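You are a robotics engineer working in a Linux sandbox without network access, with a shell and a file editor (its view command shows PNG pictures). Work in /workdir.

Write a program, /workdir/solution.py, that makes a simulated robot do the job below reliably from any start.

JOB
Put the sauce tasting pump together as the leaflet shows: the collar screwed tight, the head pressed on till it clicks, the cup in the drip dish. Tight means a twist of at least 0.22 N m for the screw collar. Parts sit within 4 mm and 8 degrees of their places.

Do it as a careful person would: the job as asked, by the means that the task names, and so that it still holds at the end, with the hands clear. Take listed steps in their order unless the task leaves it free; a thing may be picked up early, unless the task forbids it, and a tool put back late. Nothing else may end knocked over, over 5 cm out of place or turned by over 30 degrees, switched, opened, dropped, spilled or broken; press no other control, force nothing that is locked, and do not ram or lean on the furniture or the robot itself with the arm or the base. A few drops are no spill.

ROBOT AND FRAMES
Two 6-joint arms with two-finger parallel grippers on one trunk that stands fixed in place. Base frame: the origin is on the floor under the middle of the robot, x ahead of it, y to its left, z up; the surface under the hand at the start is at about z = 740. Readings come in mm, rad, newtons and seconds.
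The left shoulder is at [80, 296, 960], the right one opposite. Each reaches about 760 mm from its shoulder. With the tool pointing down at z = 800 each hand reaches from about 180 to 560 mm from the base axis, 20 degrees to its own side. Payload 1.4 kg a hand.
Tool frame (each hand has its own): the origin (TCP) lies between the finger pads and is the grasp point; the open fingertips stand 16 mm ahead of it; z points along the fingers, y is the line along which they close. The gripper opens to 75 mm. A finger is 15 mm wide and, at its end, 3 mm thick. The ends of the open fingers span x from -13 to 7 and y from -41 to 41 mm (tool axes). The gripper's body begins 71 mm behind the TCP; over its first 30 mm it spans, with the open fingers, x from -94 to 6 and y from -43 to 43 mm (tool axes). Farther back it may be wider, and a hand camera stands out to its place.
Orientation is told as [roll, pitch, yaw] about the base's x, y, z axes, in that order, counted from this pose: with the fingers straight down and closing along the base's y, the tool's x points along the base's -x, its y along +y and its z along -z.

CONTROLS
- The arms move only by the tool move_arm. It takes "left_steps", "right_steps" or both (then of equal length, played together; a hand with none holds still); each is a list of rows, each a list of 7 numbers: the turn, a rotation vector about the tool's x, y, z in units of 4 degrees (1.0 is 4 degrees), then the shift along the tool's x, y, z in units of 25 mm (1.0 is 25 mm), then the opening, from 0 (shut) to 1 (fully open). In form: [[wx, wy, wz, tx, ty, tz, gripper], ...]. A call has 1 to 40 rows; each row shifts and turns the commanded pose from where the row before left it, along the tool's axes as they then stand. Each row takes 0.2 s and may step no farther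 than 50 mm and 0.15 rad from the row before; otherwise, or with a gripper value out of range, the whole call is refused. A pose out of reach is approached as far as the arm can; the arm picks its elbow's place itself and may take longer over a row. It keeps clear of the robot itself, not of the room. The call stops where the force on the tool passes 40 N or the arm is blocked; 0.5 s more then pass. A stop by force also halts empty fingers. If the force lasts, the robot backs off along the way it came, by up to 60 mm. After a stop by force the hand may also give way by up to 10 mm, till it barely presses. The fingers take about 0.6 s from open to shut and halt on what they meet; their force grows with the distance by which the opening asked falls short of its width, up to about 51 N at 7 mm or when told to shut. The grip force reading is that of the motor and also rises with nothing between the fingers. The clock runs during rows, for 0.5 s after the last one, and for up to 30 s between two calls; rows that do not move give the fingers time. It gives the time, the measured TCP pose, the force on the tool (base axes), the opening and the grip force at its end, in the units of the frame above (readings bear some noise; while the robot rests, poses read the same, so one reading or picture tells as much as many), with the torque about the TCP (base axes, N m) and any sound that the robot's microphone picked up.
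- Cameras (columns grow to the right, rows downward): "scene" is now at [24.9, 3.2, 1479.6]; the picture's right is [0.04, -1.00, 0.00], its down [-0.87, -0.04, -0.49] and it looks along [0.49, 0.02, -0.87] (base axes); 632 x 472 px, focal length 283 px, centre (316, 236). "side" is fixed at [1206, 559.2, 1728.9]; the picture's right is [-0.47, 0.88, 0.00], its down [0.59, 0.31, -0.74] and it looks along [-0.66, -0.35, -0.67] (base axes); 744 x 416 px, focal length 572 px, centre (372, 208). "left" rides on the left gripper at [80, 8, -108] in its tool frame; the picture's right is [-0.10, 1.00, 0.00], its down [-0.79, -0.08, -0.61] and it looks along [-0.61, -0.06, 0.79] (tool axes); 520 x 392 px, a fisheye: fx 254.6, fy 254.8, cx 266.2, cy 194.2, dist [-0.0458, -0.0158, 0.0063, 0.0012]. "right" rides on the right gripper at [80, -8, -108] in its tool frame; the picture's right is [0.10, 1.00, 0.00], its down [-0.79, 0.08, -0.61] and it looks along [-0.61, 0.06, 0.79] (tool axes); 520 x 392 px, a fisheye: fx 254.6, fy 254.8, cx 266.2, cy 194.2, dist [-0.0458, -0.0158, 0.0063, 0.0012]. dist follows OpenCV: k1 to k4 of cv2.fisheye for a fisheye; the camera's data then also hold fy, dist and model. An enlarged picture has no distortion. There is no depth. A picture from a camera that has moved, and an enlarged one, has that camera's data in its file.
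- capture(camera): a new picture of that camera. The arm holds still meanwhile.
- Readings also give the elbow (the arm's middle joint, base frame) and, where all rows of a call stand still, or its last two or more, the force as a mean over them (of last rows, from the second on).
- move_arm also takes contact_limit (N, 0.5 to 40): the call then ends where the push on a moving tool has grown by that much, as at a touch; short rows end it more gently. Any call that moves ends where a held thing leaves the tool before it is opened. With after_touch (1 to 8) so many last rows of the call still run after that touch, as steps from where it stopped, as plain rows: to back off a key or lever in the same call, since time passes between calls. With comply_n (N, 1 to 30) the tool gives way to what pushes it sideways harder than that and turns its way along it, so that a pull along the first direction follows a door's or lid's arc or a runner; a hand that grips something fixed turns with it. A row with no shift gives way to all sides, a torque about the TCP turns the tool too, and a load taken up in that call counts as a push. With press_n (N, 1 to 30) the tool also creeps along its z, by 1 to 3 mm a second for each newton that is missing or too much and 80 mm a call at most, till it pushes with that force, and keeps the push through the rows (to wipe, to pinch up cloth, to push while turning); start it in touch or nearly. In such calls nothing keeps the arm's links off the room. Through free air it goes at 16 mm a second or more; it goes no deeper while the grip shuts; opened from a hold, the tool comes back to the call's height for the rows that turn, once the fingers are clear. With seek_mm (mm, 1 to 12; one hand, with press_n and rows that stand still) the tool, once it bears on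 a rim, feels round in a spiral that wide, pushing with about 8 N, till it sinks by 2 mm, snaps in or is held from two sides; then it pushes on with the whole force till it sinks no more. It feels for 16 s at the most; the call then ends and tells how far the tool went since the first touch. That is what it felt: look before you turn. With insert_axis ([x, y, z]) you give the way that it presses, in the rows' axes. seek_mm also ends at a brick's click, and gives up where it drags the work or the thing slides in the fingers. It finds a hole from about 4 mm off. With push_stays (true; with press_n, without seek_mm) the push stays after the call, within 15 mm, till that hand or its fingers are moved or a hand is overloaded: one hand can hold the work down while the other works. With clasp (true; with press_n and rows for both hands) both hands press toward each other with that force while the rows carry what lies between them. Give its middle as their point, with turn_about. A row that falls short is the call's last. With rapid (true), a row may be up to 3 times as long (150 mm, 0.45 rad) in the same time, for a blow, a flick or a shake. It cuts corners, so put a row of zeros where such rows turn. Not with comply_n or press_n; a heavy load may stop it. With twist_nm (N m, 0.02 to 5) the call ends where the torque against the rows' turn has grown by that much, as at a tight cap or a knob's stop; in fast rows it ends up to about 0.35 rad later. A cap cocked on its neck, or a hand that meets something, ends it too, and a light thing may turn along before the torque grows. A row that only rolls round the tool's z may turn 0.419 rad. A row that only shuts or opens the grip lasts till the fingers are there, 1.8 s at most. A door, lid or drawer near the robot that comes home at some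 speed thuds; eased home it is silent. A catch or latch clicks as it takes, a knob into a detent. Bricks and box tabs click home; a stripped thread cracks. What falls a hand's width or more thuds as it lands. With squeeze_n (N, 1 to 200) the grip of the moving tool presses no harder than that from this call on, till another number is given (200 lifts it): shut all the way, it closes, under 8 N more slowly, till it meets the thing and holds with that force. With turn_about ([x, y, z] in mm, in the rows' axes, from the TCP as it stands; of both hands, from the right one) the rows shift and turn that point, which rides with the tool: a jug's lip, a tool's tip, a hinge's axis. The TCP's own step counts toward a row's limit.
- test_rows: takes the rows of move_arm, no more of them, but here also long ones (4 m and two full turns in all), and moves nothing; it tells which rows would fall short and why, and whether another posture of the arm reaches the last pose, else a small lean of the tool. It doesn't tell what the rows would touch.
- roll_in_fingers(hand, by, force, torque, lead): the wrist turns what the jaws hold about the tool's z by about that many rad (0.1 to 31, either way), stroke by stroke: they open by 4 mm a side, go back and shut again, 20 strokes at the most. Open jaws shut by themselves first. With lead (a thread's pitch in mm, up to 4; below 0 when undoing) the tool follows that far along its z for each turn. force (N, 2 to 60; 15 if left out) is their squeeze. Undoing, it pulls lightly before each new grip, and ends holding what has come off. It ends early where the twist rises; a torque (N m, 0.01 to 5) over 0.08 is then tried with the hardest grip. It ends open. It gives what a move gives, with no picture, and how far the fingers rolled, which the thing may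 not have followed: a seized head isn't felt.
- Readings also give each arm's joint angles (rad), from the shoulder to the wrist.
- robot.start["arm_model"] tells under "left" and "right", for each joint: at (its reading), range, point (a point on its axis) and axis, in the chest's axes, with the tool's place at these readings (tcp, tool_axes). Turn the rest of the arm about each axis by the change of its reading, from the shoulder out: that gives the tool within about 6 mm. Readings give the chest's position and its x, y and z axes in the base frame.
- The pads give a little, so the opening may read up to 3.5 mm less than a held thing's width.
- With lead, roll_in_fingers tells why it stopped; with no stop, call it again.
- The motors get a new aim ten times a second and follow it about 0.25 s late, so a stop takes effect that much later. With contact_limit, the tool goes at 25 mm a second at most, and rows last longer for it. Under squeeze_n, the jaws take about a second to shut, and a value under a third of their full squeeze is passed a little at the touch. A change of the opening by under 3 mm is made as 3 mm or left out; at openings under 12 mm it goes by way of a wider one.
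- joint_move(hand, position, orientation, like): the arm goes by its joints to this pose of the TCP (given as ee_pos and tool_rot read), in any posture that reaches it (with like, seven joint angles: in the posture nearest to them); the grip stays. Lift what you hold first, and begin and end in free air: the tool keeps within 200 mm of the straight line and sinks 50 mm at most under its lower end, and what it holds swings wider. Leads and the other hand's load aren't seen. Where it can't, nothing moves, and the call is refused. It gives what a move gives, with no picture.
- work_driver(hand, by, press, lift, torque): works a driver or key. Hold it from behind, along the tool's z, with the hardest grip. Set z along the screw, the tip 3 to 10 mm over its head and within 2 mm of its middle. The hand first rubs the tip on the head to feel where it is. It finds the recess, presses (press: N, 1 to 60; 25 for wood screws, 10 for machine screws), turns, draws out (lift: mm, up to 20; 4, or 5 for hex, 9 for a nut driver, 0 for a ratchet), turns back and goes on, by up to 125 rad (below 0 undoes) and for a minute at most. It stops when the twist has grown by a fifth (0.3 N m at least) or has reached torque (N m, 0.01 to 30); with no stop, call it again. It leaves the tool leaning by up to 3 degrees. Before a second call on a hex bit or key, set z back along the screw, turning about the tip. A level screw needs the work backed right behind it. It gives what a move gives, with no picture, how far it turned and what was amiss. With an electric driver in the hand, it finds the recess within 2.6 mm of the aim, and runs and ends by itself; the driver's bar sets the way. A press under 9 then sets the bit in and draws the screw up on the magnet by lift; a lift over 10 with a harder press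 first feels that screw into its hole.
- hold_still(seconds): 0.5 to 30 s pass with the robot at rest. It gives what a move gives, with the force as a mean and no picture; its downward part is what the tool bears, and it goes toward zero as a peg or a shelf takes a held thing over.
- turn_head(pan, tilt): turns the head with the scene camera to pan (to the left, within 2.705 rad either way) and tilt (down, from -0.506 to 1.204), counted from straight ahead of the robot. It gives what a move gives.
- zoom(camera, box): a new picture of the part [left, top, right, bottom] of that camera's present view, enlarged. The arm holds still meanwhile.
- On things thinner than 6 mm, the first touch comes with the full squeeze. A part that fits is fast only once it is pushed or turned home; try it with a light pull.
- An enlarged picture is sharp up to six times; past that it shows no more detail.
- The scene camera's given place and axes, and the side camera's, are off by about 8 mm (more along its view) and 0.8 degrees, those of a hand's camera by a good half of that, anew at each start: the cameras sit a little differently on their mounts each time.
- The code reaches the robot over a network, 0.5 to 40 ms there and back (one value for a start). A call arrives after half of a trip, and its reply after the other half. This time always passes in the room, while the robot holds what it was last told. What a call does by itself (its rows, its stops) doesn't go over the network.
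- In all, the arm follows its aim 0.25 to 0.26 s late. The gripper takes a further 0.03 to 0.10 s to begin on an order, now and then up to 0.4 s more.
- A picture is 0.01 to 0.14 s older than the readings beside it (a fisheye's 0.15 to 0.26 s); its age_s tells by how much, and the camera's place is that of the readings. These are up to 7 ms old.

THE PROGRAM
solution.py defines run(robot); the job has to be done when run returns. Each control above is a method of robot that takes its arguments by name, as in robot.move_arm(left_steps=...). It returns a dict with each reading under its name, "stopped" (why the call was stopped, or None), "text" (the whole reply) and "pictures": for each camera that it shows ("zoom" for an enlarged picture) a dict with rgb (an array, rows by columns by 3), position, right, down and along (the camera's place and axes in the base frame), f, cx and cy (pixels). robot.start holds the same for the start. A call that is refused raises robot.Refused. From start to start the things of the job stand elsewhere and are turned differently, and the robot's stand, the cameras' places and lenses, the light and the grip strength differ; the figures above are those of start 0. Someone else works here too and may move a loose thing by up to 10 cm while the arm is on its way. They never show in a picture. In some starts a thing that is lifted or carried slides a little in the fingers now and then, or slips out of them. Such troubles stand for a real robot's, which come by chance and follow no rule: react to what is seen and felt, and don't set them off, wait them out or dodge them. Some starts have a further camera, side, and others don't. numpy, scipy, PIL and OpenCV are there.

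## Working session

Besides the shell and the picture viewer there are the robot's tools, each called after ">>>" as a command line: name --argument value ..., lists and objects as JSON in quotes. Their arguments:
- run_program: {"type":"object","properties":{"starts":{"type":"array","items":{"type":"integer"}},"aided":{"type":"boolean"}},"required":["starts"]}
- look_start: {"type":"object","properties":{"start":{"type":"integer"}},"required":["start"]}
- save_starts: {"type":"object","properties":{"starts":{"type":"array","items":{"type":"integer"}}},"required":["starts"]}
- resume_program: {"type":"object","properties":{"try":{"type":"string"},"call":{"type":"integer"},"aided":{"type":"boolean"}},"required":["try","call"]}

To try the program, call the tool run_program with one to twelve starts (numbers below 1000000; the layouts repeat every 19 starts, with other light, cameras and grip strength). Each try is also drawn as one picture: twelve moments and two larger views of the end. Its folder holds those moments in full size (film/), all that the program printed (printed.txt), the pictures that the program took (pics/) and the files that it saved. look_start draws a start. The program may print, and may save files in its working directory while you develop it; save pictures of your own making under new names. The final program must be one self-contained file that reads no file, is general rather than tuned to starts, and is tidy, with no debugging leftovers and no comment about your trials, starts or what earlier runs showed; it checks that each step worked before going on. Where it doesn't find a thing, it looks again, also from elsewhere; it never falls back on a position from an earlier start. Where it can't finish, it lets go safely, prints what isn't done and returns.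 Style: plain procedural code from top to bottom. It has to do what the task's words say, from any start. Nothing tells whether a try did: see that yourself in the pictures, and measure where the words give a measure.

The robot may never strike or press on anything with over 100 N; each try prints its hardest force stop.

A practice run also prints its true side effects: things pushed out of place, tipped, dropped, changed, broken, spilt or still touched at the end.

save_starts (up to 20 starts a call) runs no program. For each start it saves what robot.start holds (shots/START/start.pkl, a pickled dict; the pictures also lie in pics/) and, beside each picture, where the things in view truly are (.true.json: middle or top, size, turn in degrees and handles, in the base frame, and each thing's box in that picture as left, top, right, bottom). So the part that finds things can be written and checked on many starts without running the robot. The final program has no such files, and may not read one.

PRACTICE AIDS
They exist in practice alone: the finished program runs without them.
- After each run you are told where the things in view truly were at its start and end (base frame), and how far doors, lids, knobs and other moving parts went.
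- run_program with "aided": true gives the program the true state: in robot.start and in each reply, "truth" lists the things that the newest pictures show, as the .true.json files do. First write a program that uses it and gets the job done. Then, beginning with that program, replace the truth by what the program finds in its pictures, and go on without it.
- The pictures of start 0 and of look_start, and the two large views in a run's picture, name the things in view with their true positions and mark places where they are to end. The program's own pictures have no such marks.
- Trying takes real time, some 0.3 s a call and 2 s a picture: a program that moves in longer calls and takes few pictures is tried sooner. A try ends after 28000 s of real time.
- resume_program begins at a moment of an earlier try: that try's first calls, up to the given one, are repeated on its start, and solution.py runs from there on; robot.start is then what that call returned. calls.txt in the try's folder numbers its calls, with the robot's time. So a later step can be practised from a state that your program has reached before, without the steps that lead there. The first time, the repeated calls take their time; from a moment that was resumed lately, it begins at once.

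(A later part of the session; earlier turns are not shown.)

```bash
cd /workdir; cat src/i_hand.py
```

```text
# ---------------------------------------------------------------- taking and setting down

def nudge_allowance(name, across):
    """How a standing thing may have been shifted and turned since it was seen."""
    return spread(across / 7, across / 2, across, across / 7, middle_of(name) - spot(pose_of(name)))


def slip_allowance(name):
    """How a held part may have slid in the fingers since it was seen."""
    root = lever(spot(state.known[name]) - [0, 0, 8]) * [1 * DEG, 4 * DEG, 2 * DEG, 2, 0.5, 2]
    return root @ root.T


def still_held(name):
    """Whether the fingers are still apart and their camera sees the part between them."""
    hand = state.held[name]
    if state.width[hand] < state.hold.least - 1:
        return False
    view = photograph(hand, middle_of(name), size_of(name) + 15)
    return recognise(view, name, slip_allowance(name)) or recognise(view, name, 9 * slip_allowance(name))


def look_about(hand, name):
    """Takes a wide view of what stands round a part, which also tells the hand where it is."""
    view = photograph(hand, middle_of(name), 130)
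    for other in sorted(standing_things(), key=lambda other: -size_of(other)):
        if other not in (name, "leaflet", *state.fitted) and norm(middle_of(other) - middle_of(name)) < size_of(other) + 90:
            recognise(view, other, nudge_allowance(other, 1.0 if other in SEATS else 0.3), strict=0.08)


def close_on(name, plan):
    """Closes the fingers on a part by the planned grasp, looking at it on the way down."""
    hand, state.hold = plan.hand, plan.hold
    set_fingers(hand, plan.hold.opening)
    travel(OTHER[hand], PARKED)
    travel(hand, solve_joints(hand, shift(z=LIFT) @ pose_of(name) @ plan.grasp))
    look_about(hand, name)
    for height in (LIFT, 35, 14):
        reach(hand, shift(z=height) @ pose_of(name) @ plan.grasp, 1.0)
        view = photograph(hand, middle_of(name), size_of(name) + 10 + height / 3)
        if recognise(view, name, nudge_allowance(name, height / 20), strict=-0.06 * (height < LIFT)) is False:
            if not over_seat(name):
                point = middle_of(name)
                state.mistaken.append((name, state.rest.get(name)))
                forget(name)
                locate(name, [photograph(hand, point, 130)])
            raise Trouble(f"the {name} is not where it was")
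        if pick_costs(name, hand, plan.hold, (pose_of(name) @ plan.grasp)[None], obstacles()) > 2 * HOPELESS:
            raise Trouble(f"the fingers have no room at the {name}")
    reach(hand, shift(z=12) @ pose_of(name) @ plan.grasp)
    missing = lower(hand, pose_of(name) @ plan.grasp)
    note("take: missing", missing, "lag", lag(hand)[3:])
    if missing > 4:
        raise Trouble(f"the fingers do not get down to the {name}")
    if missing < -1.5:
        reach(hand, pose_of(name) @ plan.grasp, 1.0)
    recognise(photograph(hand, middle_of(name), size_of(name) + 10), name)
    set_fingers(hand, 0, plan.hold.squeeze)
    note("width", state.width[hand], "force", state.reply[hand + "_grip_force"])
    if not plan.hold.least < state.width[hand] < plan.hold.width + 3:
        raise Trouble(f"the fingers missed the {name}")
    held = inv(tool_now(hand)) @ pose_of(name)
    note("grasp off", motion_between(EYE, held @ plan.grasp) / ([DEG] * 3 + [1] * 3))
    state.held[name] = hand
    assume(name, shift(y=-spot(held @ plan.grasp)[1]) @ held, np.zeros((6, 6)))
    loosen(name, slip_allowance(name) + spread(1.5, 1.5, 0.3, 0.3, [0, 0, 8] - spot(held)))


def over_seat(name):
    return name in state.known and norm((middle_of(name) - spot(seat_of(name), *MIDDLES[name]))[:2]) < 25


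def lift_clear(name):
    """Lifts a held part clear of the table, or of its seat."""
    to_hover = seat_of(name)[2, 3] + SEATS[name].fall + SEATS[name].entry + HOVER - pose_of(name)[2, 3]
    rise(state.held[name], max(to_hover if over_seat(name) else TABLE + LIFT + 20 - middle_of(name)[2], 5))


def loosen_grip(hand):
    set_fingers(hand, max(state.width[hand] + RELEASE, state.hold.width + RELEASE - 1, 14))


def let_go(name):
    hand, T = state.held[name], pose_of(name)
    relax(hand)
    loosen_grip(hand)
    forget(name)
    assume(name, T, spread(2, 2, 2, 2, T[:3, :3] @ MIDDLES[name]))
    withdraw(hand, 50)


def easiest_goal(name, goals, entry):
    """The one of these poses to which the hand can bring its part most easily as it holds it now."""
    hand = state.held[name]
    costs = seating_costs(name, hand, state.hold, goals @ inv(state.known[name]), entry, obstacles())
    note("goal cost", costs.min())
    if costs.min() > HOPELESS:
        raise Trouble(f"the {name} lies badly in the fingers")
    return goals[costs.argmin()]


def set_down(name, places):
    """Puts a held part on the table at one of these places."""
    hand, goal = state.held[name], easiest_goal(name, places, 15)
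    travel(hand, solve_joints(hand, shift(z=30) @ goal @ inv(state.known[name])))
    if not still_held(name):
        raise Trouble(f"the {name} slipped away")
    reach(hand, shift(z=9) @ goal @ inv(state.known[name]))
    lower(hand, shift(z=-4) @ goal @ inv(state.known[name]))
    let_go(name)
    state.finder[name] = "scene"
    if not recognise(photograph(hand, middle_of(name), size_of(name) + 25), name, nudge_allowance(name, 4)):
        forget(name)


def fetch(name):
    """Gets a part into a hand that can fit it, by way of another place on the table if need be."""
    for _ in range(4):
        if over_seat(name):
            park()
        else:
            check_table(name)
        plan, direct = plan_carry(name)
        note("plan", plan.hand, direct, plan.cost, plan.hold.width, np.degrees(np.arccos(-(pose_of(name) @ plan.grasp)[2, 2])))
        state.failed.append((name, plan.hand, pose_of(name) @ plan.grasp))
        close_on(name, plan)
        lift_clear(name)
        if not still_held(name):
            raise Trouble(f"the {name} slipped away")
        if direct:
            return
        set_down(name, turned_copies(name, plan.goal))
    raise Trouble(f"the {name} cannot be turned to suit its seat")


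# ---------------------------------------------------------------- fitting

def watch(name, cameras, point):
    """Measures by sight how a held part stands to the things that it goes onto."""
    seen, marks = set(), LANDMARKS.get(name, [SEATS[name].on])
    for camera in cameras:
        view = photograph(camera, point, 70)
        for thing in (*marks, name):
            allowance = slip_allowance(name) if thing == name else nudge_allowance(thing, 0.5)
            if thing in seen:
                recognise(view, thing)
            elif recognise(view, thing, allowance):
                seen.add(thing)
            elif thing in (marks[0], name) and recognise(view, thing, 16 * allowance, strict=0.05):
                seen.add(thing)
    return name in seen and len(seen) > 1


def tool_over_seat(name, turn, height):
    """The tool's pose that holds a part so high over its place of release; the collar starts over the piston's stem."""
    T = shift(z=SEATS[name].fall + height) @ seat_of(name) @ turn
    if name == "collar" and height > 20:
        T[:2, 3] = spot(pose_of("piston"), z=66)[:2]
    return T @ inv(state.known[name])


def post_observer(name, turn, point):
    """Brings the free hand's camera to where it sees a point from the side. Returns the cameras that look on."""
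    hand = state.held[name]
    own = unit((point - spot(camera_now(hand))) * [1, 1, 0])
    directions = carry(spin("z", np.radians([55, 90, 125, -55, -90, -125])), [own - 0.5 * UP])[:, 0]
    coming = [solve_joints(hand, tool_over_seat(name, turn, h)) for h in (SEATS[name].entry / 2, -STROKE * (name == "head"))]
    with suppress(NoWay):
        look_from(OTHER[hand], point, directions, 170, 20, coming)
        return hand, OTHER[hand]
    return hand, "scene"


def press_head():
    """Pushes the head straight down till it clicks; the soft arm pushes the harder the farther its aim is ahead."""
    hand = state.held["head"]
    set_fingers(hand, 0, 199)
    start = tool_now(hand)
    while not state.clicked and -lag(hand)[5] < 120 and state.reply[hand + "_contact_force"][2] < 36:
        motion, trail = 0.9 * way_to(hand, shift(z=tool_now(hand)[2, 3] - start[2, 3]) @ start), lag(hand)
        shove(hand, motion + 5 * (trail / -trail[5] if -trail[5] > 14 else np.r_[0, 0, 0, -UP]))
    note("press", lag(hand)[3:], state.reply[hand + "_contact_force"], state.clicked)
    for _ in range(8):
        if norm(lag(hand)[3:]) > 5:
            shove(hand, -0.6 * lag(hand))
    if not state.clicked:
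        raise Trouble("the head does not click")


def line_up(name, turn, cameras, point, heights):
    """Holds a part at these heights in turn till both cameras see it right over its seat."""
    hand = state.held[name]
    for k, height in enumerate(heights):
        reach(hand, tool_over_seat(name, turn, height), 0.5)
        if not watch(name, cameras, point):
            raise Trouble(f"the {name} cannot be lined up with the {SEATS[name].on}")
        off = motion_between(pose_of(name), tool_over_seat(name, turn, height) @ state.known[name])
        note("off", off / ([DEG] * 3 + [1] * 3))
        if k and norm(off[3:5]) < 0.7 and norm(off[:3]) < 2 * DEG:
            break
    reach(hand, tool_over_seat(name, turn, heights[-1] - 1), 0.4)


def fit_part(name):
    """Brings a held part over its seat, lines it up by sight, lowers it till it bears and lets go."""
    hand, place = state.held[name], SEATS[name]
    if name == "collar":
        assume("piston", seat_of("piston"), spread(2, 2, 1, 1.5))
    turn = inv(shift(z=place.fall) @ seat_of(name)) @ easiest_goal(name, release_poses(name), place.entry)
    travel(OTHER[hand], PARKED)
    travel(hand, solve_joints(hand, tool_over_seat(name, turn, place.entry + HOVER)))
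    if not still_held(name):
        raise Trouble(f"the {name} slipped away")
    mouth = spot(seat_of(name)) + (place.fall + place.entry) * UP
    cameras = post_observer(name, turn, mouth + 10 * UP)
    line_up(name, turn, cameras, mouth + 10 * UP, place.entry + np.array([HOVER, 7, 5, 5, 5]))
    if name == "collar":
        if lower(hand, tool_over_seat(name, turn, 21)) > 1:
            raise Trouble("the collar does not pass over the piston's stem")
        line_up(name, turn, cameras, spot(seat_of(name), z=15), (14, 11, 11))
    lower(hand, tool_over_seat(name, turn, -place.sink))
    note("fit: lag", lag(hand)[3:])
    watch(name, cameras, mouth if place.fall or name == "head" else mouth - 0.3 * place.entry * UP)
    off = motion_between(shift(z=place.fall) @ seat_of(name) @ turn, pose_of(name))
    note("fit: off", off / ([DEG] * 3 + [1] * 3))
    if off[5] > {"head": 12.5, "ball": 6, "spring": 10}.get(name, place.slack + 1) or norm(off[3:5]) > 7:
        raise Trouble(f"the {name} is stuck short of its seat")
    if name == "head":
        press_head()
    let_go(name)


def inspect(name, *others):
    """Looks at a fitted part and at what it sits on from two sides, or down the barrel. Returns whether it is there."""
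    base, sightings, sunk = "collar" if name == "head" else SEATS[name].on, 0, SEATS[name].fall > 0
    loosen(base, nudge_allowance(base, 3 if sunk else 0.7))
    for attempt, hand in enumerate([*SIDE] * 2):
        point = spot(pose_of(base), z=105) if sunk or name == "barrel" else middle_of(name)
        direction = (0, 0, -1) if sunk else (0.7 - 0.25 * attempt * (attempt > 1), -0.7 * SIDE[hand], -0.7)
        with suppress(NoWay):
            if sunk:
                travel(OTHER[hand], PARKED)
            look_from(hand, point, [direction], 150 if sunk else 190)
            view = photograph(hand, point, 35 if sunk else 60 if name == "barrel" else 85)
            recognise(view, base)
            if sunk:
                assume(name, seat_of(name), spread(2, 30, 1.2, 1.5))
                sightings += bool(recognise(view, name, strict=0.3 if name == "ball" else 0.08))
            else:
                sightings += bool(recognise(view, name) or recognise(view, name, spread(5, 5, 4, 8)))
            for other in others:
                recognise(view, other)
        if sightings == 2 - sunk:
            break
    return sightings > 0


def is_seated(name):
    """Whether a part is seen to sit right; the head is on once it has clicked."""
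    if name in state.held or not over_seat(name):
        return False
    if name == "head" and state.clicked:
        return True
    if not inspect(name):
        forget(name)
        return False
    off, place = inv(seat_of(name)) @ pose_of(name), SEATS[name]
    note("in seat", motion_between(EYE, off) / ([DEG] * 3 + [1] * 3))
    return (name != "head" and abs(spot(off, *MIDDLES[name])[2] - MIDDLES[name][2]) < place.slack
            and norm(spot(off)[:2]) < (2 + 0.5 * state.tries if name == "collar" else 7) and off[2, 2] > np.cos(place.lean))


def straight_pose(name):
    """Where a fitted part would stand in the very middle of its seat, the head upright with its spout to the dish."""
    T = pose_of(name)
    if name == "head":
        return axes(np.r_[spot(pose_of("collar"))[:2], T[2, 3]], -pose_of("stand")[:3, 0], UP)
    height = 100 if name == "barrel" else 0
    return shift(*(spot(seat_of(name), z=height) - spot(T, z=height))[:2]) @ T


def straighten(name):
    """Slides the barrel or the cup to the middle of its seat, or sets the head straight."""
    limit = {"barrel": 1.2, "cup": 2.4, "head": 2.0}[name]
    for attempt in range(4):
        loosen(name, nudge_allowance(name, 2) + spread(2 * (name == "head"), 0, 0, 0))
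        if not inspect(name):
            raise Trouble(f"the {name} is no longer in its place")
        goal = straight_pose(name)
        off = motion_between(pose_of(name), goal)
        note("misplaced", name, off / ([DEG] * 3 + [1] * 3))
        if max(norm(off[3:]), norm(off[:3]) / (2 * DEG)) < limit * (1 + 0.25 * attempt):
            return
        plan = best_carry(name, picks(name, pose_of(name)), goal[None], 0)
        if not plan:
            raise Trouble(f"no hand can set the {name} straight")
        plan.grasp = shift(z=2.5 * (name == "barrel")) @ plan.grasp
        close_on(name, plan)
        for _ in range(2):
            if still_held(name):
                reach(plan.hand, straight_pose(name) @ inv(state.known[name]), 0.4)
        let_go(name)
    raise Trouble(f"the {name} does not stay straight")
```

```bash
cd /workdir; cat src/k_job.py src/y_dev.py src/z_debug.py
```

```text
# ---------------------------------------------------------------- the job

def recover():
    """After a mishap: takes the push out of the arms, lifts a part that is still held, and frees the empty hands."""
    for name, hand in list(state.held.items()):
        with suppress(Trouble):
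            relax(hand)
            if name in state.fitted or (name == "head" and state.clicked):
                let_go(name)
            elif still_held(name):
                lift_clear(name)
            else:
                fell_on_seat = over_seat(name)
                forget(name)
                if fell_on_seat:
                    assume(name, seat_of(name), spread(3, 3, 3, 5))
    for hand in SIDE:
        if hand not in state.held.values():
            with suppress(Trouble):
                relax(hand)
                if state.squeezing[hand]:
                    loosen_grip(hand)
                if norm(joints_now(hand) - PARKED) > 0.2:
                    withdraw(hand, 50)


def insist(step, *arguments):
    """Carries out a step, and again after a mishap."""
    for tries_left in reversed(range(14 if step is install else 4)):
        try:
            return step(*arguments)
        except Trouble as trouble:
            note("TROUBLE", trouble)
            recover()
            if not tries_left:
                raise


def put_aside(name):
    set_down(name, np.vstack([turned_copies(name, place) for place in free_places(name, RESTS[name][:1])[:300]]))


def install(name):
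    """Gets a part from wherever it is into its seat, and sees that it sits there."""
    state.tries += 1
    if name in state.held and state.tries % 3 == 0:
        put_aside(name)
    if not is_seated(name):
        if name not in state.held:
            fetch(name)
        fit_part(name)
        if not is_seated(name):
            raise Trouble(f"the {name} does not sit right")
    state.fitted.append(name)
    state.tries = 0
    if name in ("jar", "barrel", "dish", "cup"):
        settle_upright(name, seat_of(name)[2, 3])


def begin(robot):
    state.robot, state.lenses = robot, robot.start["pictures"]
    state.known, state.doubt = {}, np.zeros((SLOTS["leaflet"][-1] + 1,) * 2)
    state.joints, state.width, state.aim, state.grip = {}, {}, {}, {hand: 1.0 for hand in SIDE}
    state.rest, state.mistaken = {}, []
    state.squeezing = {hand: False for hand in SIDE}
    state.held, state.finder, state.fitted, state.failed, state.clicked, state.tries = {}, {}, [], [], False, 0
    for hand in SIDE:
        assume(hand, ERROR_MEANS.copy(), np.diag(ERROR_SIZES ** 2))
    take_reply(robot.start)


STEPS = [("the look round", survey),
         ("the jar in the stand", install, "jar"),
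         ("the barrel in the jar", install, "barrel"),
         ("the ball in the barrel", install, "ball"),
         ("the spring in the barrel", install, "spring"),
         ("the piston in the barrel", install, "piston"),
         ("the barrel in the middle of the jar", straighten, "barrel"),
         ("the collar on the jar", install, "collar"),
         ("the collar screwed tight", screw_collar),
         ("the head clicked on", install, "head"),
         ("the head upright", straighten, "head"),
         ("the dish in its frame", install, "dish"),
         ("the cup in the dish", install, "cup"),
         ("the spout over the cup", straighten, "head"),
         ("the cup in the middle of the dish", straighten, "cup")]


def run(robot):
    begin(robot)
    for k, (label, step, *arguments) in enumerate(STEPS):
        try:
            insist(step, *arguments)
        except Exception as trouble:
            note("FAILED", traceback.format_exc())
            print(f"Not done: {label} ({trouble})")
            if step is not straighten:
                print("Not begun:", "; ".join(later[0] for later in STEPS[k + 1:]) or "nothing")
                break
    for release in (put_aside, let_go):
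        for name in list(state.held):
            with suppress(Trouble):
                release(name)
    with suppress(Trouble):
        park()


real_run, real_insist, ALL = run, insist, list(STEPS)
def insist(step,*arguments):
    k=[i for i,s in enumerate(ALL) if s[1] is step and tuple(s[2:])==arguments and i>=state.at][0]; state.at=k+1
    mark(f"{k} {ALL[k][0]}")
    try: real_insist(step,*arguments)
    finally:
        if k==0 and "stand" in state.known: against_truth()
        elif arguments: out("    truth",{n:(t["centre"],t["tilt"],t["yaw"]) for n,t in state.robot.truth.items() if n in(arguments[0],SEATS[arguments[0]].on)})
        save()
def run(robot):
    global begin
    robot=Spy(robot); t0=time.time(); state.at=0
    if robot.start["t"]>0:
        state.at=first=int(resume(robot).split()[0]); state.at=first; STEPS[:first]=[]; begin=lambda robot:None
    try: real_run(robot)
    except Exception: print("CRASH",traceback.format_exc()[-400:])
    mark("99 end"); save(); print("calls",robot.calls,"pics",len(LOG),"real",round(time.time()-t0),"cpu",round(time.process_time()))
import pickle, time, traceback
np.set_printoptions(precision=2, suppress=True, linewidth=170)
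LOG = []
NAMES = {"square pump jar": "jar", "pump barrel": "barrel", "valve ball": "ball", "pump spring": "spring", "pump piston": "piston",
         "screw collar": "collar", "pump head": "head", "drip dish": "dish", "tasting cup": "cup", "pump stand": "stand",
         "drying board": "board", "pump leaflet": "leaflet"}
def truth_pose(t):
    n = NAMES[t["name"]]; c = np.array(t["centre"]); yaw = t["yaw"] * DEG; tilt = t["tilt"] * DEG
    if n == "stand": return shift(c[0], c[1], 740) @ spin("z", yaw + 90 * DEG) @ shift(33)
    if n == "board": return shift(c[0], c[1], 740) @ spin("z", yaw + 90 * DEG)
    if n == "leaflet": return shift(c[0], c[1], 740) @ spin("z", yaw + 90 * DEG) @ shift(-92)
    if n == "ball": return shift(*c)
    if n == "head": return shift(*c) @ spin("z", yaw - 90 * DEG) @ shift(-28.3, 0, -16)
    if tilt > 0.8: return shift(*c) @ spin("z", yaw - 90 * DEG) @ spin("y", tilt) @ shift(z=-t["size"][2] / 2)
    return shift(*c) @ spin("z", yaw) @ shift(z=-t["size"][2] / 2)
def draw(view, items, scale=1, gamma=0.8):
    im = cv2.resize((255 * (view.rgb / 255.) ** gamma).astype(np.uint8), None, fx=scale, fy=scale, interpolation=cv2.INTER_CUBIC)
    for name, T, *col in items:
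        for u in project(view, carry(T, visible_edges(view, name, T)[0])):
            cv2.circle(im, tuple(int(round(((a + .5) * scale - .5) * 16)) for a in u), 13, col[0] if col else (255, 0, 255), -1, cv2.LINE_AA, 4)
    return im
import copy
def snapshot():
    d={k:copy.deepcopy(v) for k,v in vars(state).items() if k not in("robot","reply","lenses","hold")}; d["hold"]=Record(**{**vars(getattr(state,"hold",Record())),"grasps":None})
    d["reply"]={a:b for a,b in state.reply.items() if a not in("pictures","truth")}; d["doubt"]=d["doubt"].astype(np.float64)
    return d
def restore(d):
    state.squeezing={h:False for h in SIDE}; state.clicked=False; state.rest={}; state.mistaken=[]
    for k,v in d.items(): setattr(state,k,copy.deepcopy(v))
VERBOSE=True
def report(view,name,T,cov,fit):
    m=motion_between(T,fit.T); m[3:]=spot(fit.T,*MIDDLES.get(name,(0,0,0)))-spot(T,*MIDDLES.get(name,(0,0,0)))
    if LOG: LOG[-1].setdefault("fits",[]).append((name,T,fit.T,fit.quality))
    if VERBOSE: out(f"      #{len(LOG)-1} {view.camera[0]} {name} q{fit.quality:.2f} sh{fit.share:.2f} s{surprise(T,cov,fit.T):.0f} d{np.round(m[:3]/DEG,1)}{np.round(m[3:],1)}")
class Spy:
    def __init__(self, robot): self.r = robot; self.start = robot.start; self.Refused = robot.Refused; self.calls = 0; self.truth = {NAMES[t['name']]: t for t in robot.start.get('truth', []) if t['name'] in NAMES}
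    def __getattr__(self, name):
        def f(**k):
            r = getattr(self.r, name)(**k); self.calls += 1
            for t in r.get("truth", []):
                if t["name"] in NAMES: self.truth[NAMES[t["name"]]] = t
            if name == "zoom":
                p = r["pictures"]["zoom"]
                LOG.append(dict(camera=k["camera"], call=self.calls, pic={a: b for a, b in p.items() if a != "rgb"}, truth=r.get("truth"), state=snapshot()))
            elif r.get("stopped") or "out of reach" in r["text"] or "heard" in r["text"]:
                out("   !!", self.calls, name, r.get("stopped"), [l for l in r["text"].split("\n") if "reach" in l or "heard" in l])
            return r
        return f
MARKS=[]
OUT=[]
def out(*a): OUT.append(" ".join(map(str,a)))
def note(*a):
    if a[0] in("TROUBLE",): print("   ",state.robot.calls if hasattr(state,"robot") else "",*a)
    out("   ",*[round(float(x),2) if isinstance(x,(float,np.floating)) else x for x in a])
def mark(label):
    MARKS.append(dict(label=label,call=state.robot.calls,t=state.reply["t"],state=snapshot(),lenses={c:{**l,"rgb":np.zeros(l["rgb"].shape[:2]+(0,))} for c,l in state.lenses.items()},truth=dict(state.robot.truth)))
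    out(f"== {label} at call {state.robot.calls} t {state.reply['t']:.0f}")
def resume(robot):
    import glob
    for f in sorted(glob.glob("/workdir/runs/*/marks.pkl"))[::-1]:
        for m in pickle.load(open(f,"rb")):
            if abs(m["t"]-robot.start["t"])<1.5 and norm(np.subtract(m["state"]["reply"]["left_ee_pos"],robot.start["left_ee_pos"]))<1.5 and norm(np.subtract(m["state"]["reply"]["right_ee_pos"],robot.start["right_ee_pos"]))<1.5:
                restore(m["state"]); state.robot=robot; state.lenses=m["lenses"]; robot.calls=m["call"]; robot.truth={**m["truth"],**robot.truth}; take_reply(dict(robot.start,stopped=None))
                out("resumed",f,m["label"]); return m["label"]
    raise SystemExit(f"no mark for t={robot.start['t']}")
def save():
    open("out.txt","w").write("\n".join(OUT)+"\n"); pickle.dump(LOG, open("log.pkl", "wb")); pickle.dump(MARKS, open("marks.pkl", "wb"))
def against_truth():
    out("   off truth:",{n:np.round(middle_of(n)-spot(truth_pose(t),*MIDDLES[n])).tolist() for n,t in state.robot.truth.items() if n in state.known and n!="leaflet"})
def resume_log(robot, run):
    l=[l for l in pickle.load(open(f"/workdir/runs/{run}/log.pkl","rb")) if l["state"]["reply"]["t"]<=robot.start["t"]+.01][-1]
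    restore(l["state"]); state.robot=robot; state.lenses=pickle.load(open("/workdir/runs/018_start0/marks.pkl","rb"))[0]["lenses"]; state.aim={}; take_reply(dict(robot.start,stopped=None))
TRACE=[]
```

```bash
cd /workdir; cat src/a_geom.py src/b_shapes.py
```

```text
"""Puts the sauce tasting pump together in the leaflet's order.

Things are found by laying the outlines of their known shapes on the edges in the pictures.
Poses are 4 x 4 matrices in the base frame, in mm. A part's own z axis points up when it is fitted.
"""
from contextlib import suppress
from types import SimpleNamespace as Record

import cv2
import numpy as np
from scipy.sparse.csgraph import shortest_path
from scipy.spatial.distance import cdist
from scipy.spatial.transform import Rotation

TABLE = 740.0
DEG = np.pi / 180
EYE = np.eye(4)
UP = np.array([0.0, 0.0, 1.0])
SIDE = {"left": 1, "right": -1}
OTHER = {"left": "right", "right": "left"}
state = Record()
rng = np.random.default_rng(0)
inv = np.linalg.inv
norm = np.linalg.norm


class Trouble(Exception):
    """A step did not work out."""


class NoWay(Trouble):
    """An arm has no clear way to where it should go."""


# ---------------------------------------------------------------- poses

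def shift(x=0.0, y=0.0, z=0.0):
    xyz = np.stack(np.broadcast_arrays(x, y, z), -1)
    T = np.tile(EYE, xyz.shape[:-1] + (1, 1))
    T[..., :3, 3] = xyz
    return T


def spin(axis, angle):
    i, j = ("xyz".index(axis) + 1) % 3, ("xyz".index(axis) + 2) % 3
    T = np.tile(EYE, np.shape(angle) + (1, 1))
    T[..., i, i] = T[..., j, j] = np.cos(angle)
    T[..., j, i] = np.sin(angle)
    T[..., i, j] = -np.sin(angle)
    return T


def unit(v):
    return v / (norm(v, axis=-1, keepdims=True) + 1e-12)


def axes(position, x, z):
    """The pose at a position whose z axis is z and whose x axis is the nearest to x."""
    z = unit(np.asarray(z, float))
    y = unit(np.cross(z, x))
    T = np.tile(EYE, y.shape[:-1] + (1, 1))
    T[..., :3, :] = np.stack(np.broadcast_arrays(np.cross(y, z), y, z, position), -1)
    return T


def carry(T, points):
    return np.asarray(points, float) @ np.swapaxes(T[..., :3, :3], -1, -2) + T[..., None, :3, 3]


def spot(T, x=0.0, y=0.0, z=0.0):
    return T[..., :3, :3] @ [x, y, z] + T[..., :3, 3]


def nudged(T, motion):
    """T turned about its own origin and shifted by motion = (rotation vector, shift), in base axes."""
    out = T.copy()
    out[:3, :3] = cv2.Rodrigues(np.array(motion[:3], float))[0] @ T[:3, :3]
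    out[:3, 3] += motion[3:]
    return out


def motion_between(A, B):
    R = B[:3, :3] @ A[:3, :3].T
    sine = (R - R.T)[[2, 0, 1], [1, 2, 0]] / 2
    return np.concatenate([unit(sine) * np.arctan2(norm(sine), (np.trace(R) - 1) / 2), B[:3, 3] - A[:3, 3]])


def lever(offset):
    """Turns a motion about one point into the same motion about the point at this offset from it."""
    return np.block([[np.eye(3), np.zeros((3, 3))], [np.cross(np.eye(3), offset).T, np.eye(3)]])


def spread(lean, turn, across, height, pivot=(0, 0, 0)):
    """A pose's covariance from degrees of lean and turn about a pivot off its origin, and mm sideways and up."""
    root = lever(-np.array(pivot, float)) * [lean * DEG, lean * DEG, turn * DEG, across, across, height]
    return root @ root.T


def along(offset):
    """The covariance of a pose that is in doubt by this offset, either way."""
    return np.outer(np.r_[0, 0, 0, offset], np.r_[0, 0, 0, offset])


# ---------------------------------------------------------------- shapes

def sections(rows):
    """Rows of (z, radius) or (z, half length, half width, corner radius[, middle x, middle y])."""
    return np.array([(r[0], r[1], r[1], r[1], 0, 0) if len(r) == 2 else (*r, 0, 0)[:6] for r in rows], float)


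def solid(outer, inner=(), at=EYE, soft=(), clear=False):
    """A body lofted through its sections, less a hollow. Sections listed as soft show no edge."""
    return Record(kind="solid", outer=sections(outer), inner=sections(inner), at=at, soft=soft, clear=clear)


def wire(points, radius):
    return Record(kind="wire", line=np.array(points, float), radius=radius)


def block(x, y, z):
    """A box from the given ranges of x, y and z."""
    half, middle = (np.ptp(x) / 2, np.ptp(y) / 2), (np.mean(x), np.mean(y))
    return solid([(height, *half, 0.2, *middle) for height in z])


def peg(x, y, radius, height, bore=0.0):
    hollow = [(9, bore), (height, bore)] if bore else ()
    return solid([(8, radius), (height, radius)], hollow, shift(x, y))


def hulls(shape):
    """Upright rounded boxes that enclose a shape: (pose, half sizes, corner radius)."""
    out = []
    for piece in shape:
        if piece.kind == "ball":
            out.append((EYE, np.full(3, piece.radius), piece.radius))
        elif piece.kind == "wire":
            for a, b in zip(piece.line, piece.line[1:]):
                half = np.array([piece.radius, piece.radius, norm(b - a) / 2 + piece.radius / 2])
                out.append((axes((a + b) / 2, [0.1, 1, 0], b - a), half, piece.radius))
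        else:
            for a, b in zip(piece.outer, piece.outer[1:]):
                wide = a if a[1] > b[1] else b
                if b[0] - a[0] > 0.1:
                    middle = shift(wide[4], wide[5], (a[0] + b[0]) / 2)
                    out.append((piece.at @ middle, np.array([*wide[1:3], (b[0] - a[0]) / 2]), wide[3]))
    return out


def hull_distance(T, half, corner, points):
    local = np.abs((points - T[:3, 3]) @ T[:3, :3])
    dx, dy, dz = local[..., 0] - half[0] + corner, local[..., 1] - half[1] + corner, local[..., 2] - half[2]
    flat = np.hypot(np.maximum(dx, 0), np.maximum(dy, 0)) + np.minimum(np.maximum(dx, dy), 0) - corner
    return np.hypot(np.maximum(flat, 0), np.maximum(dz, 0)) + np.minimum(np.maximum(flat, dz), 0)


def within(loft, points):
    a, b, r, x, y = (np.interp(points[:, 2], loft[:, 0], loft[:, k]) for k in range(1, 6))
    dx, dy = np.maximum(np.abs(points[:, 0] - x) - a + r, 0), np.maximum(np.abs(points[:, 1] - y) - b + r, 0)
    return (points[:, 2] >= loft[0, 0]) & (points[:, 2] <= loft[-1, 0]) & (dx * dx + dy * dy <= r * r)


def inside(shape, points):
    hit = np.zeros(points.shape[:-1], bool)
    for piece in shape:
        if piece.kind == "solid":
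            local, loft = (points - piece.at[:3, 3]) @ piece.at[:3, :3], piece.outer
            wide = (loft[:, 1:3] + np.abs(loft[:, 4:])).max(0)
            near = (local[..., 2] >= loft[0, 0]) & (local[..., 2] <= loft[-1, 0])
            near &= (np.abs(local[..., 0]) <= wide[0]) & (np.abs(local[..., 1]) <= wide[1])
            if near.any():
                near[near] = within(loft, local[near])
                if len(piece.inner):
                    near[near] = ~within(piece.inner, local[near])
                hit |= near
        elif piece.kind == "wire" and piece.radius > 2:
            hit |= cdist(points.reshape(-1, 3), resample(piece.line, 3)).min(1).reshape(hit.shape) < piece.radius + 1
    return hit


ANGLES = np.concatenate([np.linspace(0, np.pi / 2, 25) + k * np.pi / 2 for k in range(4)])
QUADRANTS = np.repeat([[1, 1], [-1, 1], [-1, -1], [1, -1]], 25, axis=0)
RADIAL = np.stack([np.cos(ANGLES), np.sin(ANGLES), 0 * ANGLES], 1)
RAY_STEPS = np.concatenate([np.arange(0.8, 6, 0.8), np.arange(6, 40, 1.5), np.arange(40, 130, 3.0)])[:, None]


def ring(z, a, b, corner, x, y):
    return np.column_stack([QUADRANTS * [a - corner, b - corner] + [x, y], 0 * ANGLES + z]) + corner * RADIAL


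def resample(line, step, least=1):
    arc = np.r_[0, np.cumsum(norm(np.diff(line[:, :3], axis=0), axis=1))]
    count = max(least, int(arc[-1] / step))
    where = (np.arange(count) + 0.5) * arc[-1] / count
    return np.stack([np.interp(where, arc, column) for column in line.T], 1)


def solid_edges(piece, eye, step):
    """Rows of (point, tangent, outward normal) along a solid's rims and along its outline for this eye."""
    eye, out = (eye - piece.at[:3, 3]) @ piece.at[:3, :3], []
    for loft, sign in ((piece.outer, 1), (piece.inner, -1)):
        rings = [ring(*row) for row in loft]
        for k, points in enumerate(rings):
            if sign * (k + 1) not in piece.soft:
                rim = resample(np.column_stack([np.vstack([points, points[:1]]), np.r_[ANGLES, 2 * np.pi]]), step, 8)
                normal = np.stack([np.cos(rim[:, 3]), np.sin(rim[:, 3]), 0 * rim[:, 3]], 1)
                out.append(np.stack([rim[:, :3], np.cross(UP, normal), sign * normal], 1))
        for low, high in zip(rings, rings[1:]):
            normals = np.cross(np.cross(UP, RADIAL), high - low)
            facing = (normals * (eye - low)).sum(1)
            flips = (facing[:-1] * facing[1:] < 0) & (np.arange(99) % 25 != 24) & (high[0, 2] - low[0, 2] > 0.3)
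            for i in np.flatnonzero(flips):
                share = facing[i] / (facing[i] - facing[i + 1])
                ends = np.array([r[i] + share * (r[i + 1] - r[i]) for r in (low, high)])
                line = resample(ends, step)
                out.append(np.stack(np.broadcast_arrays(line, unit(ends[1] - ends[0]), sign * unit(normals[i])), 1))
    out = np.vstack(out) @ piece.at[:3, :3].T
    out[:, 0] += piece.at[:3, 3]
    return out


def ball_edges(piece, eye, step):
    """A steel ball's outline and, if it lies in the open, the horizon that it mirrors."""
    level = unit(resample(RADIAL, step / piece.radius, 16))
    loops = [level @ axes(0, [1, 0.1, 0], eye)[:3, :3].T] + [unit(level + unit(eye))] * piece.in_open
    return np.vstack([np.stack([piece.radius * n, unit(np.roll(n, 1, 0) - np.roll(n, -1, 0)), n], 1) for n in loops])


def contour(shape, eye, step):
    """Points and tangents of the edges that an eye at this place, in the shape's frame, can see."""
    out = []
    for piece in shape:
        if piece.kind == "solid":
            edges = solid_edges(piece, eye, step)
        elif piece.kind == "ball":
            edges = ball_edges(piece, eye, step)
        else:
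            line = resample(np.hstack([piece.line, np.gradient(piece.line, axis=0)]), step)
            tangent = unit(line[:, 3:])
            normal = unit(np.cross(tangent, eye - line[:, :3]))
            edges = np.vstack([np.stack([line[:, :3] + piece.radius * n, tangent, n], 1) for n in (normal, -normal)])
        rays = (edges[:, :1] + 0.15 * edges[:, 2:]) + unit(eye - edges[:, :1]) * RAY_STEPS
        screens = [other for other in shape if other.kind == "solid" and (other is piece or not other.clear)]
        out.append(edges[~inside(screens, rays).any(1)])
    return np.vstack(out)[:, 0], np.vstack(out)[:, 1]
def cup_shape(narrowing=1.0, at=EYE):
    """The thin cup, which turns oval in a grip."""
    outer, inner = ([(z, r * narrowing, r, r * narrowing) for z, r in rows]
                    for rows in (((0, 15.6), (34.5, 21.2), (34.51, 22.2), (36, 22.2)), ((1, 14.8), (36, 20.9))))
    return [solid(outer, inner, at, soft=(2, 3, -2))]


COIL = np.linspace(0, 8, 129)
SHAPES = {
    "jar": [solid([(0, 28, 28, 8), (82.2, 28, 28, 8), (85.5, 21.25)], [(3, 18.55), (85.5, 18.55)],
                  soft=(1, 3, -1, -2), clear=True),
            solid([(85.5, 21.25), (105, 21.25)], [(85.5, 18.55), (105, 18.55)], soft=(-1,)),
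            solid([(0, 26.6, 26.6, 9.8)])],
    "barrel": [solid([(0, 4), (46, 4), (52, 13.1), (97.9, 13.1), (97.91, 20.5), (100.5, 20.5), (100.51, 13.5), (112, 13.5)],
                     [(54, 11.4), (112, 11.4)], soft=(-1,))],
    "ball": [Record(kind="ball", radius=6.0, in_open=True)],
    "spring": [wire(np.stack([8.25 * np.cos(2 * np.pi * COIL), 8.25 * np.sin(2 * np.pi * COIL),
                              np.interp(COIL, [0, 1, 7, 8], [0.8, 2.5, 33.5, 35.2])], 1), 0.77)],
    "piston": [solid([(0, 10), (14.7, 10), (14.71, 5.45), (65.1, 5.45), (67, 4.5)], soft=(4,))],
    "collar": [solid([(0, 25.7), (15.9, 25.6), (15.91, 17.7), (29, 16)], [(26, 6.15), (29, 6.15)], soft=(-1,))],
    "head": [solid([(0, 10.5), (25.2, 10.5), (25.21, 18.5), (27, 19), (29.5, 19), (32, 17.5)], soft=(2, 4, 5)),
             wire([(12, 0, 18.4), (64, 0, 16.6), (67, 0, 16), (69.7, 0, 14.2), (71.4, 0, 11.6), (72, 0, 8.5), (72, 0, 2)], 4)],
    "dish": [solid([(0, 28.7, 25, 2.5), (16, 30, 26, 4.3)], [(3.2, 26.5, 22.3, 1), (16, 27.9, 23.7, 3.5)])],
    "cup": cup_shape(),
    "stand": [solid([(z, 77.7, 75, 0.2, -33.2) for z in (0, 9.5)], soft=(1,)),
              solid([(9.5, 33.1, 33.1, 0.2), (39.8, 32.35, 32.35, 0.2)], [(9.5, 29.75, 29.75, 0.2), (39.8, 30.3, 30.3, 0.2)]),
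              solid([(z, 29.65, 33.7, 0.2) for z in (9.5, 14.75)], [(z, 28, 32.05, 0.2) for z in (9.5, 14.75)], shift(-73.4)),
              solid([(0, 9.8, 29.4, 0.2)], at=shift(-32.8, 0, 24.25) @ spin("y", -90 * DEG))],
    "board": [solid([(0, 85, 115, 2.7), (8, 85, 115, 2.7)]), peg(45, 75, 11, 54, 4), peg(45, 0, 14, 14.5, 9.5),
              peg(45, -75, 5, 22), peg(-45, 75, 5, 22), peg(-45, 0, 7, 16, 3.2)],
    "leaflet": [solid([(z, 0.3, half, 0.2) for z in heights], at=spin("y", 29 * DEG), clear=True)
                for half, heights in ((210, (0, 305)), (202, (8, 96, 184, 272)), (101, (8, 272)), (0.3, (8, 272)))],
}
HULLS = {name: hulls(shape) for name, shape in SHAPES.items()}
HULLS["spring"] = hulls([solid([(0, 9), (36, 9)])])
HULLS["leaflet"] = hulls([solid([(z, 9, 218, 1) for z in (0, 313)], at=spin("y", 29 * DEG)),
                          block((-12, 190), (-218, 218), (0, 14))])
HULLS["dish"] = hulls([block((-30, 30), (-26, 26), (0, 3.2))]
                      + [block((x - 1, x + 1), (-26, 26), (0, 16)) for x in (-29, 29)]
                      + [block((-30, 30), (y - 1, y + 1), (0, 16)) for y in (-25, 25)])
MIDDLES = {"jar": (0, 0, 52), "barrel": (0, 0, 56), "ball": (0, 0, 0), "spring": (0, 0, 18), "piston": (0, 0, 33),
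           "collar": (0, 0, 14), "head": (28, 0, 16), "dish": (0, 0, 8), "cup": (0, 0, 18), "stand": (-30, 0, 15),
           "board": (0, 0, 8), "leaflet": (76, 0, 132)}
FINGER = np.array([(-58, -93, 25), (-43, -58, 20), (-30, -40.5, 15.3), (-11.5, -26, 7.6), (0, -19, 5.6), (8, -12.25, 4.2),
                   (13, -7.7, 3.3), (15.7, -5, 2.8)])
FINGER_BACK = 5.6


def finger_shapes(opening):
    """Both fingers in the tool frame; FINGER lists height, slanted edge and thickness."""
    return [solid([(z, (FINGER_BACK - x) / 2, thick / 2, 0.1, (FINGER_BACK + x) / 2, side * (opening + thick) / 2)
                   for z, x, thick in FINGER], soft=range(len(FINGER))) for side in (1, -1)]
```

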